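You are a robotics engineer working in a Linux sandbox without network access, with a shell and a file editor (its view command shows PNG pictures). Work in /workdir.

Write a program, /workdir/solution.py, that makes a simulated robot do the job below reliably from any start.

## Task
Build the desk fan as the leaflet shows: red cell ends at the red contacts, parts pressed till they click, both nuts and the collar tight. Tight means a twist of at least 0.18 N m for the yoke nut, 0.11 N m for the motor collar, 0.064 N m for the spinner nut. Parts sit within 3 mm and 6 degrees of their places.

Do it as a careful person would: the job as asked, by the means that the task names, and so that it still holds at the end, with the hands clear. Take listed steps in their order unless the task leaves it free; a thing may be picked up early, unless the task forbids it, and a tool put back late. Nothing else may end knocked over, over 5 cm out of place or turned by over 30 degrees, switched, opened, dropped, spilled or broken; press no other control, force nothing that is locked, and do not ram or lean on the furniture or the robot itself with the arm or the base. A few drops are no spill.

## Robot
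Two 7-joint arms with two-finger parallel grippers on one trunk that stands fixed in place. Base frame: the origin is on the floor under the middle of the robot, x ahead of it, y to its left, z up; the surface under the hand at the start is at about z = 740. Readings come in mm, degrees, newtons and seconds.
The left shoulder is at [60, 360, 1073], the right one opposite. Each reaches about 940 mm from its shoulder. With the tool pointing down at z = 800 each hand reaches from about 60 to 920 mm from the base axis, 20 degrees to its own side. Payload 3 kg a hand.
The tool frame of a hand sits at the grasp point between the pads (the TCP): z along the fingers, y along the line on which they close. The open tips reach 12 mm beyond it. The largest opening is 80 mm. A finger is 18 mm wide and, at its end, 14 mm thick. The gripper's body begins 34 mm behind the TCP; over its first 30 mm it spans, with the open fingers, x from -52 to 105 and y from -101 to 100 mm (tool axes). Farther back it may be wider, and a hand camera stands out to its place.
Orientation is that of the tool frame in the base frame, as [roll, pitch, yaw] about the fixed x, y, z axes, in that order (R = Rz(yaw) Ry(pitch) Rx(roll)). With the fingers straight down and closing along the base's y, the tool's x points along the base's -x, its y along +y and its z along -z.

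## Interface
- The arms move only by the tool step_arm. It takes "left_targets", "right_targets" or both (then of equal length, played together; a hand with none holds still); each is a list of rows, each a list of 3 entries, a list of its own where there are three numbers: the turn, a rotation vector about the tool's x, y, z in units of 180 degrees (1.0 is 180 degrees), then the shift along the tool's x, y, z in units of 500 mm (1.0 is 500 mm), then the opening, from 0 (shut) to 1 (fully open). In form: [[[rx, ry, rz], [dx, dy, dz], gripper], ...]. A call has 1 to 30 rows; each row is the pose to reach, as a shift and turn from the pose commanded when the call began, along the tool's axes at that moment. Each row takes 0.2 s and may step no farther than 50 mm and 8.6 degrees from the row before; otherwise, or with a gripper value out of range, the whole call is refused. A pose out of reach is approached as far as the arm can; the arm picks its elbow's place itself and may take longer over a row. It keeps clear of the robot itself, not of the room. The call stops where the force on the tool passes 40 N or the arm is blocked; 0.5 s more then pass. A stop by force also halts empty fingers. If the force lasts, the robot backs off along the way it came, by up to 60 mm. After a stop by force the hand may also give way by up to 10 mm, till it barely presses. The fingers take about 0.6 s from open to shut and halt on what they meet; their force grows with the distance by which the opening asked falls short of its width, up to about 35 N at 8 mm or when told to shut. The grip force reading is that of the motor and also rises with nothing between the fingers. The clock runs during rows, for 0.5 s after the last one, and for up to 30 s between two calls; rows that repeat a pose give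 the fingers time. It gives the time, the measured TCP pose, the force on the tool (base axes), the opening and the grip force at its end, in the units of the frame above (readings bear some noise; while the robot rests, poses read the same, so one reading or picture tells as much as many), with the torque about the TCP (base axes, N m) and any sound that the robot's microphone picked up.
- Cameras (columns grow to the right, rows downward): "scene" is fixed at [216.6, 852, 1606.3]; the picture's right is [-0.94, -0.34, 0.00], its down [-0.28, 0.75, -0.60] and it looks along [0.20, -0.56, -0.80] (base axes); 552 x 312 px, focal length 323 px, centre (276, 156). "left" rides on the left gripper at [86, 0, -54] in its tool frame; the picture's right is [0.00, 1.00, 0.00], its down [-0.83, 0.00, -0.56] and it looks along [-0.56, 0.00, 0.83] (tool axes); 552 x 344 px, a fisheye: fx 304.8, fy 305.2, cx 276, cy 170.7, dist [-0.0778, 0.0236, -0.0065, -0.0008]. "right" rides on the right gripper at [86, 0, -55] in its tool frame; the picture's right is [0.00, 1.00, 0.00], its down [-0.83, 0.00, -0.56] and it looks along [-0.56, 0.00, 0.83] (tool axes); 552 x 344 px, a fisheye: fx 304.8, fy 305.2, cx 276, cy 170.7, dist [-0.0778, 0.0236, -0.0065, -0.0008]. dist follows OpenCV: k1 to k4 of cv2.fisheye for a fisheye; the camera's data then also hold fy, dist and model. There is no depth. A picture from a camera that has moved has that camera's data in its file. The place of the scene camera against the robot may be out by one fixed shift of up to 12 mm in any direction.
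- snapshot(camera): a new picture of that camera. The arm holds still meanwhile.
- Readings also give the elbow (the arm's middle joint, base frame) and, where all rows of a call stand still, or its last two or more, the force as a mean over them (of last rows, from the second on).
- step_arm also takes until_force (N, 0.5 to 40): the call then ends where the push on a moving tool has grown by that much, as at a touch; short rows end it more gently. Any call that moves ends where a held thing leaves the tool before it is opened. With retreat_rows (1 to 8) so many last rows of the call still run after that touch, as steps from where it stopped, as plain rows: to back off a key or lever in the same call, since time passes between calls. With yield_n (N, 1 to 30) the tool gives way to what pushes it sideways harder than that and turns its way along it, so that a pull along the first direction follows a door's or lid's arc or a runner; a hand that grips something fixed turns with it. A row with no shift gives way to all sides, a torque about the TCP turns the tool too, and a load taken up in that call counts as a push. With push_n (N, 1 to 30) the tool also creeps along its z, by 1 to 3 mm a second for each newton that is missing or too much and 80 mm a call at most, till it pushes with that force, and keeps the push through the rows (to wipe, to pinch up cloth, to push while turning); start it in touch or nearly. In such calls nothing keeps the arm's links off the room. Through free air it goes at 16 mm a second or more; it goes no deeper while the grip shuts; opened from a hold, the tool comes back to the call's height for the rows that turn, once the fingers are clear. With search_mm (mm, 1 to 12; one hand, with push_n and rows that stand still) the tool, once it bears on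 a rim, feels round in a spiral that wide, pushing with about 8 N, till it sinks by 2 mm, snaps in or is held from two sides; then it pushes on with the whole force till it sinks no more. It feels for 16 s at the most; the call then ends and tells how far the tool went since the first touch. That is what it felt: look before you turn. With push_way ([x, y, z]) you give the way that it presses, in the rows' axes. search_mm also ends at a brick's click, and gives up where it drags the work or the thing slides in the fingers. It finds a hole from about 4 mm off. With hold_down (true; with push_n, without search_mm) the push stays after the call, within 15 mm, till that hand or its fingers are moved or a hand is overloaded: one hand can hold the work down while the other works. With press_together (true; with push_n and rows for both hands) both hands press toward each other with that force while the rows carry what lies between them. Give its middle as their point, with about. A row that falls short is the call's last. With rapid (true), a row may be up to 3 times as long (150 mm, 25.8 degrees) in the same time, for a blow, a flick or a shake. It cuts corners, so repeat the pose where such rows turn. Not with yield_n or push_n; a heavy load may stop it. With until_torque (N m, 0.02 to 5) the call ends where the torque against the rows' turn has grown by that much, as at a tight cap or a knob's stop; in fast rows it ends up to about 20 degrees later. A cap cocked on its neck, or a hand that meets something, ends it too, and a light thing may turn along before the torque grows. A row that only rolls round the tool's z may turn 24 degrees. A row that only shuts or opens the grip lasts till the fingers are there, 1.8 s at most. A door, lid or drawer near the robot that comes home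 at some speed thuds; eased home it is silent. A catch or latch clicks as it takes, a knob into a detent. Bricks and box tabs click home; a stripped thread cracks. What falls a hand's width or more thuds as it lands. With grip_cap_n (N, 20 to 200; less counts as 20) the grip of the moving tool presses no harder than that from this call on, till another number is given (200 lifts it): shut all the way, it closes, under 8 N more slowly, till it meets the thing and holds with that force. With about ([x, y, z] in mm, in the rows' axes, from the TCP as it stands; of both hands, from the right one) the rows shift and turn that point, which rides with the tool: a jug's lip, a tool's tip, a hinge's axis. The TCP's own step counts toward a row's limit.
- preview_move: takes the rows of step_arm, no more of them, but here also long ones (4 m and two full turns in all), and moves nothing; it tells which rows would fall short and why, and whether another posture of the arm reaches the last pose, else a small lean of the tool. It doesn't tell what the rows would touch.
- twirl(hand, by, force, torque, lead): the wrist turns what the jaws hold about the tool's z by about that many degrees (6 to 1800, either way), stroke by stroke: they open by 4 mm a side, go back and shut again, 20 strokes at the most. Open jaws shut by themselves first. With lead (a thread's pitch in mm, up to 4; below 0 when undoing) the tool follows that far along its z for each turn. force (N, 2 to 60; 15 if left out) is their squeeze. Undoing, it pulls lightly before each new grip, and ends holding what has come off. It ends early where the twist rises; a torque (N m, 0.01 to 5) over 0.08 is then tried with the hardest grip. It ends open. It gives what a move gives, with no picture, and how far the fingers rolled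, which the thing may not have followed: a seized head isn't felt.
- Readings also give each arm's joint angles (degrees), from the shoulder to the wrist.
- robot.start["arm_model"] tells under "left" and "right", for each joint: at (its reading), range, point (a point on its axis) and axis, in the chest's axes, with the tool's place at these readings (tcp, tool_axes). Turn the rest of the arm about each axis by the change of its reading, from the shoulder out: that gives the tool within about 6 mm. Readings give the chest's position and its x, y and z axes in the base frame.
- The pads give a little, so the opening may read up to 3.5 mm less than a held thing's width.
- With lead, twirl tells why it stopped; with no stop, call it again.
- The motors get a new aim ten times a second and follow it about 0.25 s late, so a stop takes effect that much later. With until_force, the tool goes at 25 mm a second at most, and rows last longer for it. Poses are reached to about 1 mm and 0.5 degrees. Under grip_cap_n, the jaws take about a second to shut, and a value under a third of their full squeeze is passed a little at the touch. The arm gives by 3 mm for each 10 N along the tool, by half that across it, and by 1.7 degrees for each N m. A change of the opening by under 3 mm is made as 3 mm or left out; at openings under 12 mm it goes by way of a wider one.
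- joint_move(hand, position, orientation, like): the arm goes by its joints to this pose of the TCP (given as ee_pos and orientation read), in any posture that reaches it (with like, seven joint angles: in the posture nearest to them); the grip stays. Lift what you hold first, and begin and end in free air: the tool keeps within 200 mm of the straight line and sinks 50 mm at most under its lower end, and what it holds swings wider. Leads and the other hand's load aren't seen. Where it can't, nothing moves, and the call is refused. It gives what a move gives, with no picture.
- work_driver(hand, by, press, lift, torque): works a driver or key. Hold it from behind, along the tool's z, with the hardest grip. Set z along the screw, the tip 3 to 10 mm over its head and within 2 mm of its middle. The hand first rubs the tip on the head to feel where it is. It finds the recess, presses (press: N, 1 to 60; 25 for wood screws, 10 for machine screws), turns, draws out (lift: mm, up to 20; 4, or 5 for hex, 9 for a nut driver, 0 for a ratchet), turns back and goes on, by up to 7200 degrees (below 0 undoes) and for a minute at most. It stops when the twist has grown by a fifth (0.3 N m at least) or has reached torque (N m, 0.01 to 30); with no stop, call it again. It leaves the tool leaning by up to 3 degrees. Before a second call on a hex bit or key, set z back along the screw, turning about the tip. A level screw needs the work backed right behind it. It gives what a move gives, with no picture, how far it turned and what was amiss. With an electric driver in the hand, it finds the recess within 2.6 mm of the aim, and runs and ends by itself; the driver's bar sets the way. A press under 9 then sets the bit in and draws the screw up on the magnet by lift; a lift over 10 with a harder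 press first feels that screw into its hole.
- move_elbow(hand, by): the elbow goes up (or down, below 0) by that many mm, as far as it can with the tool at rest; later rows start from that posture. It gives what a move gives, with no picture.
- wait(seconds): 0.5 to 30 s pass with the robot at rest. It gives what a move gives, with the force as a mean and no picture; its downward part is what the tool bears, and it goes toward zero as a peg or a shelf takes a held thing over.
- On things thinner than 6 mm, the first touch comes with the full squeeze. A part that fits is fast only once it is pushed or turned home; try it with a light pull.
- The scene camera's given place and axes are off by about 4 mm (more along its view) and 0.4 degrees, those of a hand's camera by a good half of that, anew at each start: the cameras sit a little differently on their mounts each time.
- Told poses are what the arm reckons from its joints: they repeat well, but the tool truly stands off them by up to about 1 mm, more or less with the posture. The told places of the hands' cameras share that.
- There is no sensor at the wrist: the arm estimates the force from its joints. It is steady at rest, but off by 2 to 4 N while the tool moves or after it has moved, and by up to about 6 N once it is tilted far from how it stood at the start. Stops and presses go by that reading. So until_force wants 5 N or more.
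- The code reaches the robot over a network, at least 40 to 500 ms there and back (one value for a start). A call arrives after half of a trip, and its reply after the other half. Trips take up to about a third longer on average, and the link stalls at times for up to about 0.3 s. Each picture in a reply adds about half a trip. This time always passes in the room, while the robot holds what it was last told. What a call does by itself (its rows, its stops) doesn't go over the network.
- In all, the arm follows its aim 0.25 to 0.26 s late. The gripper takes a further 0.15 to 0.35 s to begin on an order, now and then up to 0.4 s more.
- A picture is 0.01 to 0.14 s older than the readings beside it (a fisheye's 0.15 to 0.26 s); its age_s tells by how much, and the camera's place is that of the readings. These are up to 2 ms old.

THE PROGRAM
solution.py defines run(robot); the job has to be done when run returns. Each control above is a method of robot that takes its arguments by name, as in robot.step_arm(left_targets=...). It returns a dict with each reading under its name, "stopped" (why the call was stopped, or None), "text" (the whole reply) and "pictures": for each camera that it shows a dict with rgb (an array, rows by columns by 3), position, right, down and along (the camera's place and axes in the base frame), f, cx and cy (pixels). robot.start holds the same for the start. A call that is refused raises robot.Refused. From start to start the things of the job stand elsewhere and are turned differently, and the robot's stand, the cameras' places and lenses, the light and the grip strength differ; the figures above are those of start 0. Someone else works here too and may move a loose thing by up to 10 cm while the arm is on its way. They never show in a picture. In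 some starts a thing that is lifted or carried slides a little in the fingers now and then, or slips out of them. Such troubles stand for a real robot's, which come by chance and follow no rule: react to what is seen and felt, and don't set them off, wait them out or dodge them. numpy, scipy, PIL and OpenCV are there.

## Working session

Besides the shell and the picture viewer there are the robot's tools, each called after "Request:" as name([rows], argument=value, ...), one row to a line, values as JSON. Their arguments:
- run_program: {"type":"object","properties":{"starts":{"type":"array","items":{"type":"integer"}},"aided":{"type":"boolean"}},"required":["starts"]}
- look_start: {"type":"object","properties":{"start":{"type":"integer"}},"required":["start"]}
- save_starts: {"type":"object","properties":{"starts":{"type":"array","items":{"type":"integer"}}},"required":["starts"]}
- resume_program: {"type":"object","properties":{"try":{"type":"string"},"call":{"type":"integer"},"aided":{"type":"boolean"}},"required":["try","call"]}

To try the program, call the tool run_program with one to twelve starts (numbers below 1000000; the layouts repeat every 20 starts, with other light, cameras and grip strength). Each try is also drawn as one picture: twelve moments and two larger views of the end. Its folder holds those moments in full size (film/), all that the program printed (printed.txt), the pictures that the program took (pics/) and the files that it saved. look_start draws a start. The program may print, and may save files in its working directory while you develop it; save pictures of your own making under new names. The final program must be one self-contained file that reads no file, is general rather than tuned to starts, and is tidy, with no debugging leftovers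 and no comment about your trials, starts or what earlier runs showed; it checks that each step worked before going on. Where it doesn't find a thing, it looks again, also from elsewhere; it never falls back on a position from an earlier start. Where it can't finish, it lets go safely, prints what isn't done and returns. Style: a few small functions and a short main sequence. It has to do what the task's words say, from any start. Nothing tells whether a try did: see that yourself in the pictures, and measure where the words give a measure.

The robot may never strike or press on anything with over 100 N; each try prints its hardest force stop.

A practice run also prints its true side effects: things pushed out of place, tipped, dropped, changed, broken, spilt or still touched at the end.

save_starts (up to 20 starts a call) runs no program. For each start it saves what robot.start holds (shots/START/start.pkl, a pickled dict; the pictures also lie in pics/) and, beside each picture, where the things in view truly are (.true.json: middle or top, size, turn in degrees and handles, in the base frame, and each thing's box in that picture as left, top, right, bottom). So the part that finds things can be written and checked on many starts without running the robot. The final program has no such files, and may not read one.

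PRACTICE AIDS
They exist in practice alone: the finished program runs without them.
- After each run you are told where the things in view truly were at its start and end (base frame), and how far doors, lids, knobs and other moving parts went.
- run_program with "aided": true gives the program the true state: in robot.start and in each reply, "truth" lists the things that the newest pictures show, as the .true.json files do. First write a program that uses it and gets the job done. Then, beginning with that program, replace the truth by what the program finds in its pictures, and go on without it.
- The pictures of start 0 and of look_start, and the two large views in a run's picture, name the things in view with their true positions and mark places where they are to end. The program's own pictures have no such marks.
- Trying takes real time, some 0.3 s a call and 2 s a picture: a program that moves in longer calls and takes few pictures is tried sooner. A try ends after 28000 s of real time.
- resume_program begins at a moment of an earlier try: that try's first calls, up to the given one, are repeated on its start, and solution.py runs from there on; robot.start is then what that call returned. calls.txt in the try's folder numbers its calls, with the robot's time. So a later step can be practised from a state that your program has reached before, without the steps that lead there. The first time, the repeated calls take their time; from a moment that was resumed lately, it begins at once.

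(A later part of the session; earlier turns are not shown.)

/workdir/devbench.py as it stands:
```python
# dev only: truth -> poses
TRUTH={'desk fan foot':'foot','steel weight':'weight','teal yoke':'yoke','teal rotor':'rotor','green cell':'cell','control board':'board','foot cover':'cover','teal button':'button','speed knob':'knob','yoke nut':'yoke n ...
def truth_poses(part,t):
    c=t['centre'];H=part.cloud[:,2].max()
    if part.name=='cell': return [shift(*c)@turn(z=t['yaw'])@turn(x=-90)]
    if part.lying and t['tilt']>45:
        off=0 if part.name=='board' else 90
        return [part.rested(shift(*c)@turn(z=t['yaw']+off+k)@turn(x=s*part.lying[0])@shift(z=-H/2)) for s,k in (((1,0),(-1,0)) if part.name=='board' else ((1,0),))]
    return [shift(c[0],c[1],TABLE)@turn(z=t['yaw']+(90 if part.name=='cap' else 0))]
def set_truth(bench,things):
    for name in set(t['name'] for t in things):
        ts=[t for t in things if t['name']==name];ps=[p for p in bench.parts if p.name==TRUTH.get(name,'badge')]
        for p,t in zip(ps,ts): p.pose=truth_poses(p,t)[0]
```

View /workdir/v/a.png

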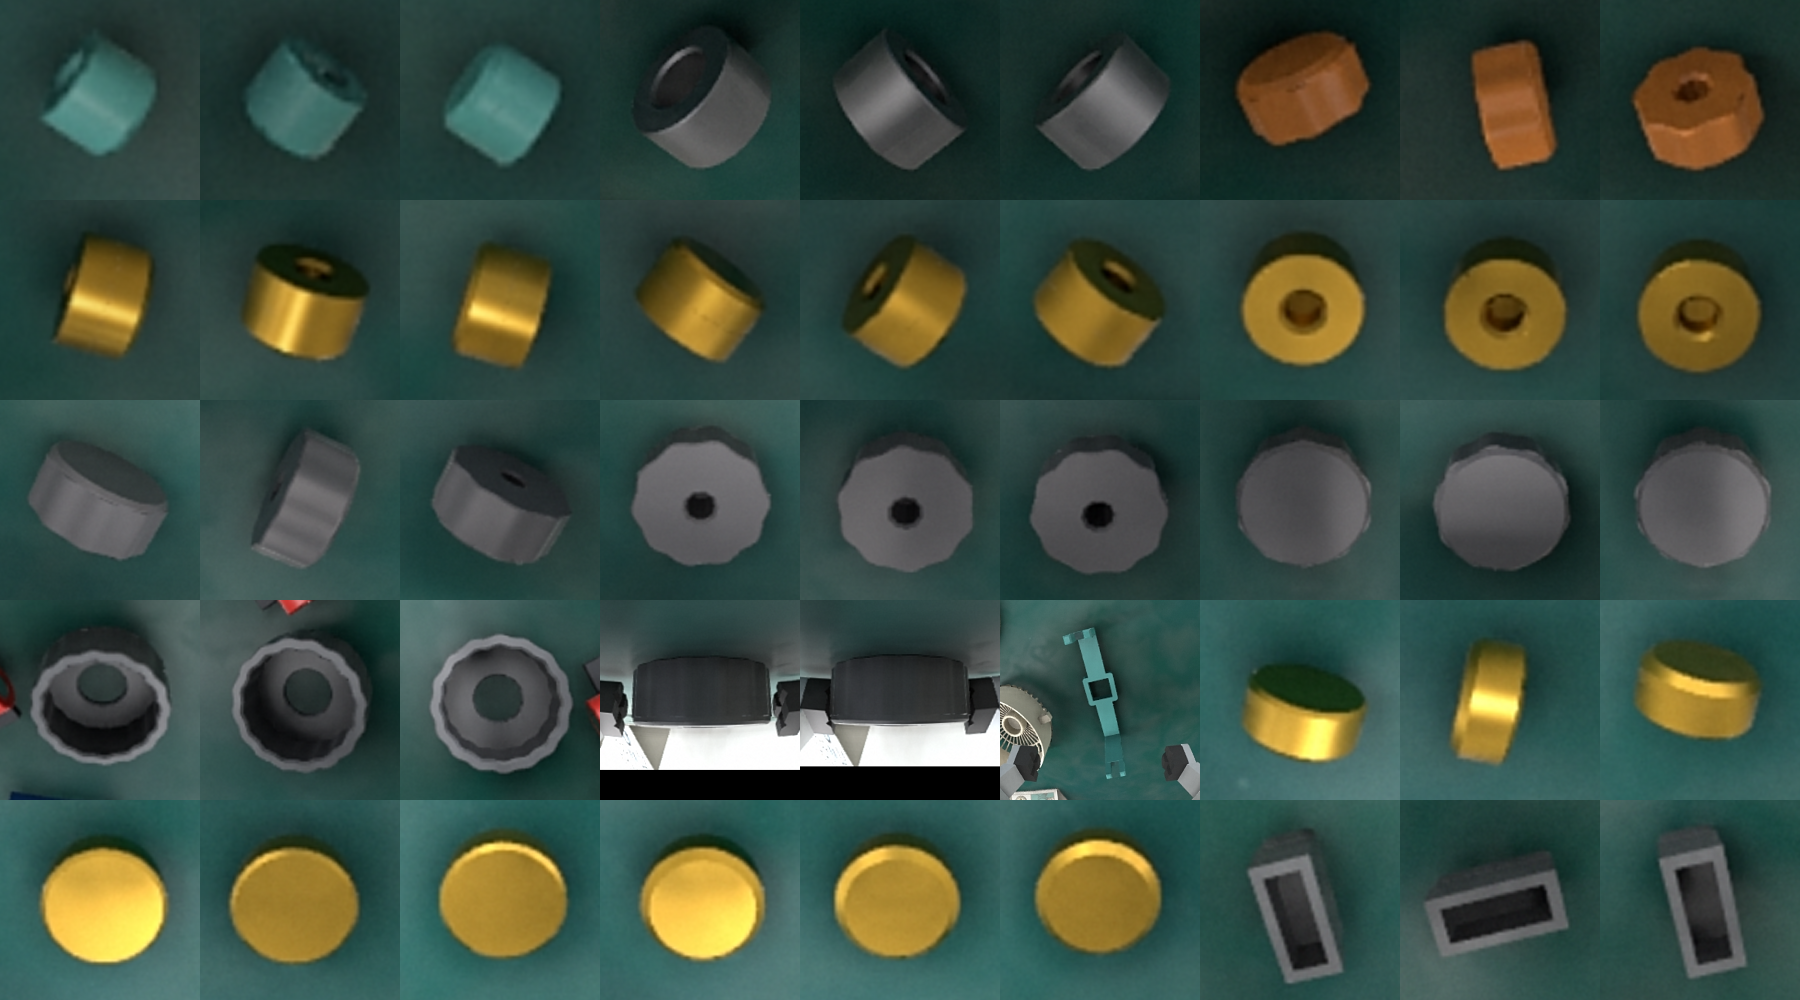

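```bash
cd /workdir; pgrep -af mock.py; ls src; wc -l src/*; cat v/m0.txt | tail -30; cat v/m1.txt | tail -30
```

```text
a_geom.py
b_kin.py
c_hand.py
d_see.py
e_parts.py
ea_find.py
f_bench.py
g_work.py
h_job.py
z_main.py
  111 src/a_geom.py
   96 src/b_kin.py
  115 src/c_hand.py
  283 src/d_see.py
  161 src/e_parts.py
  118 src/ea_find.py
  198 src/f_bench.py
  361 src/g_work.py
   34 src/h_job.py
   18 src/z_main.py
 1495 total
15 r457 t1728 sw9 cpu150 board:l-30/47>l0 cell:l15>l0 cell:l15>l0 weight:l45>l0 cover:l30 button:l15 yoke nut:l0>w26(13s) cap:FAIL>!there is no way to grip the cap>(cap)l0(10s) cap:l-30/48>l0 motor:l-30/54>l0 collar:l0>w70(42s) spinner nut:l0>w70(50s) badge:l-15
19 r566 t1737 sw15 cpu119 board:l0>r45/-32>l0(10s) yoke nut:l0>w26(33s) cap:FAIL>!there is no way to grip the cap>(guard)l0(31s) cap:r0>l-30/48>l15 motor:r-30/54>l0 collar:l0>w70 spinner nut:l0>w70 badge:l-15
0 r681 t1433 sw6 cpu48 board:l0>l-30/47>l0 yoke nut:l0>w26(11s) cap:l-30/48>l0 cap:r30>l0 motor:l-30/54>l0 collar:l-30>l0>w70 spinner nut:l0>w70
0 r619 t2030 sw15 cpu186 board:l15>l-30/47>l15 weight:l-30/48>l0 button:l-30/48>l-15/51d4>l0 knob:l45/-27>l0 yoke:l45/-45>l0 yoke nut:l-30/48>l0>w26(13s) cap:l-15/51>l0 cap:FAIL>!there is no way to grip the cap>(collar)l-30(69s) motor:r-30/54>l0(18s) collar:l45/-33>l0>w70(32s) spinner nut:l-30/48>l-30/48>l0>w70(12s) badge:l45/-33>l-30/42>l0(12s)
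1 r536 t2343 sw16 cpu123 board:l45/-32>l0(9s) cell:(drum)l0>l0 cell:FAIL>!there is no way to grip the cell>(guard)l0>(knob)l0>(rotor)l0(29s) weight:l-30/48>l0 cover:l30 button:l-15/51>l-30/36d2>l0 knob:l-15/51>l0 yoke:l-15/75>l0 yoke nut:r-30/48>l0>w26(17s) cap:r45/-33>l15 cap:r-30/48>l0 motor:FAIL>!there is no way to grip the motor>(collar)l45(12s) collar:l-30/54>l-30/48>l0>w70(9s) spinner nut:l-30/48>l-30/48>l0>w70(9s) badge:r-30/42>l0
2 r630 t5017 sw116 cpu171 board:l0>l-30/47>l0 weight:l30/-36>l0 button:l15>l-30/36d2>l0 knob:r-15/51>l0 yoke:l-15/75>l0 yoke nut:l-30/48>l0>w26(13s) cap:FAIL>!the cap could not be brought to its seat>(collar)l-15>(collar)l0>(guard)l0(108s) cap:r45/-21d3>l-15/51>l0 motor:l-30/54>l0 collar:l-30/54>l45/-33>l0>w70(9s) spinner nut:l-30/48>l-30/48>l0>w70(9s) badge:l-30/42>l0
3 r485 t1879 sw11 cpu61 board:l45/-32>l0 cell:l30>l0>short[285. 183. 899.] cell:(drum)l0>l0 weight:l-30/48>l0 cover:l45 button:(rotor)l0>l45/-21>l0 knob:l-30/48>l-30/48>l0 yoke:l-15/75>l0 yoke nut:l0>l-30/48>l0>w26(12s) cap:l-30/48>l0 cap:l-30/36d3>l-30/48>l0 motor:r-15/51>l0 collar:l-30/48>l0>w70 spinner nut:l-15/51>l0>w70 badge:l-15/51d2>l0
```

```bash
cd /workdir; pkill -f mock.py; cat src/a_geom.py src/b_kin.py src/c_hand.py
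```

```text
from collections import namedtuple
from contextlib import suppress
from functools import cached_property
from itertools import islice, product

import numpy as np
import cv2
from scipy import ndimage
from scipy.optimize import linear_sum_assignment
from scipy.spatial import cKDTree
from scipy.spatial.transform import Rotation

TABLE = 740.4
HIGH = 1050.0
UP = np.array([0.0, 0.0, 1.0])


class Trouble(Exception):
    """A step did not work as it should."""


def check(condition, trouble):
    if not condition:
        raise Trouble(trouble)


# ---------------------------------------------------------------- poses (4 x 4, mm and degrees)

def shift(x=0.0, y=0.0, z=0.0):
    pose = np.eye(4)
    pose[:3, 3] = x, y, z
    return pose


def turn(x=0.0, y=0.0, z=0.0):
    """The turn about the given rotation vector."""
    pose = np.eye(4)
    pose[:3, :3] = cv2.Rodrigues(np.radians([float(x), float(y), float(z)]))[0]
    return pose


def inv(pose):
    back = np.eye(4)
    back[:3, :3] = pose[:3, :3].T
    back[:3, 3] = -pose[:3, :3].T @ pose[:3, 3]
    return back


def apply(pose, points):
    return np.asarray(points, float) @ pose[:3, :3].T + pose[:3, 3]


def rotvec(pose):
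    return Rotation.from_matrix(pose[:3, :3]).as_rotvec(degrees=True)


def heading(pose):
    return np.degrees(np.arctan2(pose[1, 0], pose[0, 0]))


def lean(pose):
    """How far the z axis of a pose is from upright."""
    return np.degrees(np.arccos(np.clip(pose[2, 2], -1, 1)))


def wrap(angle, period=360.0):
    return (angle + period / 2) % period - period / 2


def raised(pose, by):
    return shift(z=by) @ pose


def at_height(pose, z):
    return raised(pose, z - pose[2, 3])


def apart(a, b):
    return float(np.linalg.norm(a[:3, 3] - b[:3, 3]))


def angle_between(a, b):
    return float(np.linalg.norm(rotvec(inv(a) @ b)))


DOWN = np.diag([-1.0, 1.0, -1.0, 1.0])


def swing_and_twist(tool):
    """Splits a tool pose into its tilt from straight down and its yaw."""
    axis = np.cross(-UP, tool[:3, 2])
    size = np.linalg.norm(axis)
    swing = axis / max(size, 1e-9) * np.degrees(np.arctan2(size, -tool[2, 2]))
    return swing, heading(turn(*-swing) @ tool @ DOWN)


def upright(tool):
    return shift(*tool[:3, 3]) @ turn(z=swing_and_twist(tool)[1]) @ DOWN


def rolls(tool, angle):
    """Poses that roll a tool about its own axis."""
    count = int(np.ceil(abs(angle) / 23.5))
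    return [tool @ turn(z=angle * (k + 1) / count) for k in range(count)]


def between(start, goal, step=45.0):
    """Poses on the straight way to the goal."""
    change = rotvec(inv(start) @ goal)
    count = int(np.ceil(max(apart(start, goal) / step, np.linalg.norm(change) / 8) - 1e-6))
    return [shift(*(goal[:3, 3] - start[:3, 3]) * s) @ start @ turn(*change * s) for s in np.linspace(0, 1, count + 1)[1:]]

# ---------------------------------------------------------------- the arms

class Chain:
    """The joints of one arm, to know beforehand what it can reach."""

    def __init__(self, model, chest):
        self.at, self.range = np.array(model["at"]), np.array(model["range"])
        self.points = np.array(model["point"]) + chest
        self.axes = np.array(model["axis"]) / np.linalg.norm(model["axis"], axis=1, keepdims=True)
        self.cross = np.array([np.cross(np.eye(3), axis) for axis in self.axes])
        self.tool = shift(*(np.array(model["tcp"]) + chest))
        self.tool[:3, :3] = Rotation.from_matrix(np.array(model["tool_axes"]).T).as_matrix()
        self.shoulder = self.points[0]
        self.sense = np.sign(self.axes[0, 2])

    def forward(self, joints):
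        """The tool's pose, and a point on each joint's axis with that axis."""
        angles = np.radians(joints - self.at)[:, None, None]
        turns = np.eye(3) + np.sin(angles) * self.cross + (1 - np.cos(angles)) * self.cross @ self.cross
        pose, points, axes = np.eye(4), np.empty((7, 3)), np.empty((7, 3))
        for k, (rotation, point) in enumerate(zip(turns, self.points)):
            points[k], axes[k] = pose[:3, :3] @ point + pose[:3, 3], pose[:3, :3] @ self.axes[k]
            pose[:3, :3] = pose[:3, :3] @ rotation
            pose[:3, 3] = points[k] - pose[:3, :3] @ point
        return pose @ self.tool, points, axes

    def solve(self, goal, joints, rounds=25):
        """The posture near the given one that reaches the goal well inside the joints' limits, or None."""
        for _ in range(rounds):
            pose, points, axes = self.forward(joints)
            miss = np.r_[(goal[:3, 3] - pose[:3, 3]) / 300, cv2.Rodrigues(goal[:3, :3] @ pose[:3, :3].T)[0].ravel()]
            if np.abs(miss).max() < 3e-3:
                return joints
            jacobian = np.vstack([np.cross(axes, pose[:3, 3] - points).T / 300, axes.T])
            change = jacobian.T @ np.linalg.solve(jacobian @ jacobian.T + 1e-3 * np.eye(6), miss)
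            joints = joints + np.degrees(change) * min(1, 0.5 / np.abs(change).max())
            joints = np.clip(joints, self.range[:, 0] + 2, self.range[:, 1] - 2)
        return None

    def track(self, poses, joints):
        for pose in poses:
            joints = None if joints is None else self.solve(pose, joints, 8)
        return joints

    def bearing(self, pose):
        offset = pose[:2, 3] - self.shoulder[:2]
        return np.degrees(np.arctan2(offset[1], offset[0]))

    def arc(self, start, goal, long_way):
        """Tool poses that lead round the shoulder to the goal, the wrist rolling the short or the long way."""
        def polar(pose):
            local = turn(z=-self.bearing(pose)) @ shift(*-self.shoulder) @ pose
            swing, yaw = swing_and_twist(local)
            return np.r_[self.bearing(pose), local[:3, 3], swing, yaw]

        def pose_at(p):
            return shift(*self.shoulder) @ turn(z=p[0]) @ shift(*p[1:4]) @ turn(*p[4:7]) @ turn(z=p[7]) @ DOWN

        first, change = polar(start), polar(goal) - polar(start)
        change[7] = wrap(change[7]) - long_way * np.copysign(360.0, wrap(change[7]))
        samples = [pose_at(first + s * change) for s in np.linspace(0, 1, 9)]
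        count = int(8 * max(max(apart(a, b) / 46, angle_between(a, b) / 8.2) for a, b in zip(samples, samples[1:]))) + 1
        return [pose_at(first + change * (k + 1) / count) for k in range(count)]

    def route(self, joints, start, goal, height):
        """Poses that lead up to a height, round to the goal and down, if the arm can follow them."""
        first, last = at_height(start, height), at_height(goal, height)
        for rise, over in ((first, last), (upright(first), upright(last))):
            for long_way in (False, True):
                across = between(first, rise) + self.arc(rise, over, long_way) + between(over, last)
                legs = between(start, first), across, between(last, goal)
                if self.track(sum(legs, []), joints) is not None:
                    return legs
        return None

    def posture(self, goal):
        """The elbow-up posture for a tool pose, or None."""
        bearing = self.bearing(goal)
        roll = wrap(self.sense * (bearing - swing_and_twist(goal)[1]) - self.range[6].mean()) + self.range[6].mean()
        far = np.clip((np.linalg.norm(goal[:2, 3] - self.shoulder[:2]) - 400) / 400, -0.5, 1)
        return self.solve(goal, np.array([self.sense * bearing, 10 + 45 * far, 0, 145 - 85 * far, 0, 30 + 40 * far, roll]))

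    def slack(self, joints):
        """How many degrees a posture keeps from the nearest limit, a stretched elbow being one."""
        if joints is None:
            return -1.0
        return min((joints - self.range[:, 0]).min(), (self.range[:, 1] - joints).min(), (joints[3] - 40) / 2)

    def strain(self, tool):
        """How awkward a tool pose is: the wrist rolled far or nearly straight, or the elbow swung aside."""
        joints = self.posture(tool)
        if joints is None:
            return np.inf
        return abs(joints[6] - self.range[6].mean()) / 10 + 2 * max(0, 18 - joints[5]) + abs(joints[2]) / 3



GIVE = 0.38


class Hand:
    """One arm with its gripper and camera. All goals are tool poses in the base frame."""

    def __init__(self, robot, side):
        self.robot, self.side = robot, side
        self.chain = Chain(robot.start["arm_model"][side], np.array(robot.start["chest position"]))
        self.mount_error, self.clicks = np.eye(4), 0
        self.held = self.hold = self.held_width = self.way_back = None
        self.read(robot.start)
        self.aim = self.pose
        self.opening = 80.0 if self.width > 78 else 0.0

    def listen(self, reply):
        self.clicks += (reply.get("heard") or "").count("snap")
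        return reply

    def read(self, reply):
        value = lambda name: np.array(reply[f"{self.side}_{name}"], float)
        self.pose = shift(*value("ee_pos"))
        self.pose[:3, :3] = Rotation.from_euler("xyz", value("orientation"), degrees=True).as_matrix()
        self.joints, self.width = value("joint angles"), float(value("gripper_width"))
        self.force, self.torque = value("ft_force"), value("torque")
        return self.listen(reply)

    def is_at(self, goal):
        return apart(self.pose, goal) < 4 and angle_between(self.pose, goal) < 2.5

    def check_hold(self):
        if self.held and self.opening == 0 and self.width < 0.6 * self.held_width:
            part, self.held = self.held, None
            part.pose, part.tumbled = part.rested(self.pose @ self.hold), True
            raise Trouble(f"the {part.name} slipped out of the fingers")

    def play(self, poses, opening=None, **options):
        """Runs through the poses, one a row, and tells whether it came to their end."""
        openings = np.broadcast_to(self.opening if opening is None else np.clip(opening, 0, 80), len(poses))
        for first in range(0, len(poses), 30):
            batch = list(zip(poses, openings))[first:first + 30]
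            rows = [[(rotvec(step) / 180).tolist(), (step[:3, 3] / 500).tolist(), float(width) / 80]
                    for pose, width in batch for step in [inv(self.aim) @ pose]]
            stopped = self.read(self.robot.step_arm(**{f"{self.side}_targets": rows}, **options))["stopped"]
            last, self.opening = batch[-1]
            self.aim = self.pose if stopped or "search_mm" in options else shift(*last[:3, 3]) @ turn(*rotvec(last))
            if "push_n" in options and not stopped:
                self.aim = at_height(self.aim, self.pose[2, 3] - GIVE * max(self.force[2], 0))
            self.check_hold()
            if stopped:
                return False
        return True

    def go(self, goal, rest=0, **options):
        return self.play((between(self.aim, goal) or [goal]) + [goal] * rest, **options)

    def rise(self, by, **options):
        return self.go(raised(self.aim, by), **options)

    def grip(self, opening):
        self.play([self.aim], opening)

    def push(self, force, rows=5, **options):
        """Pushes straight down for a while."""
        self.play([self.aim] * rows, push_n=force, push_way=(-self.aim[2, :3]).tolist(), **options)

    def eased(self):
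        """The aim at which the hand stays where it is without pushing."""
        return at_height(self.aim, self.pose[2, 3])

    def lower(self, goal, force=9):
        """Goes to the goal or as far as a touch lets it. A touch that is only felt once doesn't count."""
        for _ in range(4):
            before = self.pose
            if self.go(goal, until_force=force):
                return True
            if apart(before, self.pose) < 0.8:
                break
        return False

    def approach(self, goal):
        """Comes down on the goal gently, and on the last bit makes up for what the arm lags behind its aim."""
        return self.lower(raised(goal, 7)) and self.lower(goal @ inv(self.pose) @ self.aim)

    def hover(self, goal):
        """Brings what it holds exactly to a pose. The arm ignores tiny steps, so it corrects in little hops."""
        self.lower(goal @ inv(self.hold))
        for _ in range(4):
            miss = (goal - self.pose @ self.hold)[:2, 3]
            if np.hypot(*miss) < 0.3:
                break
            aim = shift(*0.7 * miss) @ self.aim
            self.play([raised(aim, 6), raised(aim, 6), raised(aim, 3), aim])

    def swing(self, goal):
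        """Goes by the joints, high over the table, into the elbow-up posture above the goal."""
        top = at_height(goal, max(HIGH, goal[2, 3]))
        over = next((tool for tool in [top, *between(top, upright(top))] if self.chain.posture(tool) is not None), None)
        check(over is not None, "a pose is out of reach")
        joints = self.chain.posture(over)
        self.aim = self.pose
        self.rise(max(0, HIGH - self.aim[2, 3]))
        angles = Rotation.from_matrix(over[:3, :3]).as_euler("xyz", degrees=True)
        reply = self.read(self.robot.joint_move(hand=self.side, position=over[:3, 3].tolist(), orientation=angles.tolist(), like=joints.tolist()))
        self.aim = self.pose if reply["stopped"] else over
        self.check_hold()

    def load(self):
        return [(self.held.shape, self.pose @ self.hold)] if self.held else []

    def look(self):
        picture = self.listen(self.robot.snapshot(camera=self.side))["pictures"][self.side]
        return View(dict(picture, tool=self.pose, width=self.width), self.mount_error, self.load())
```

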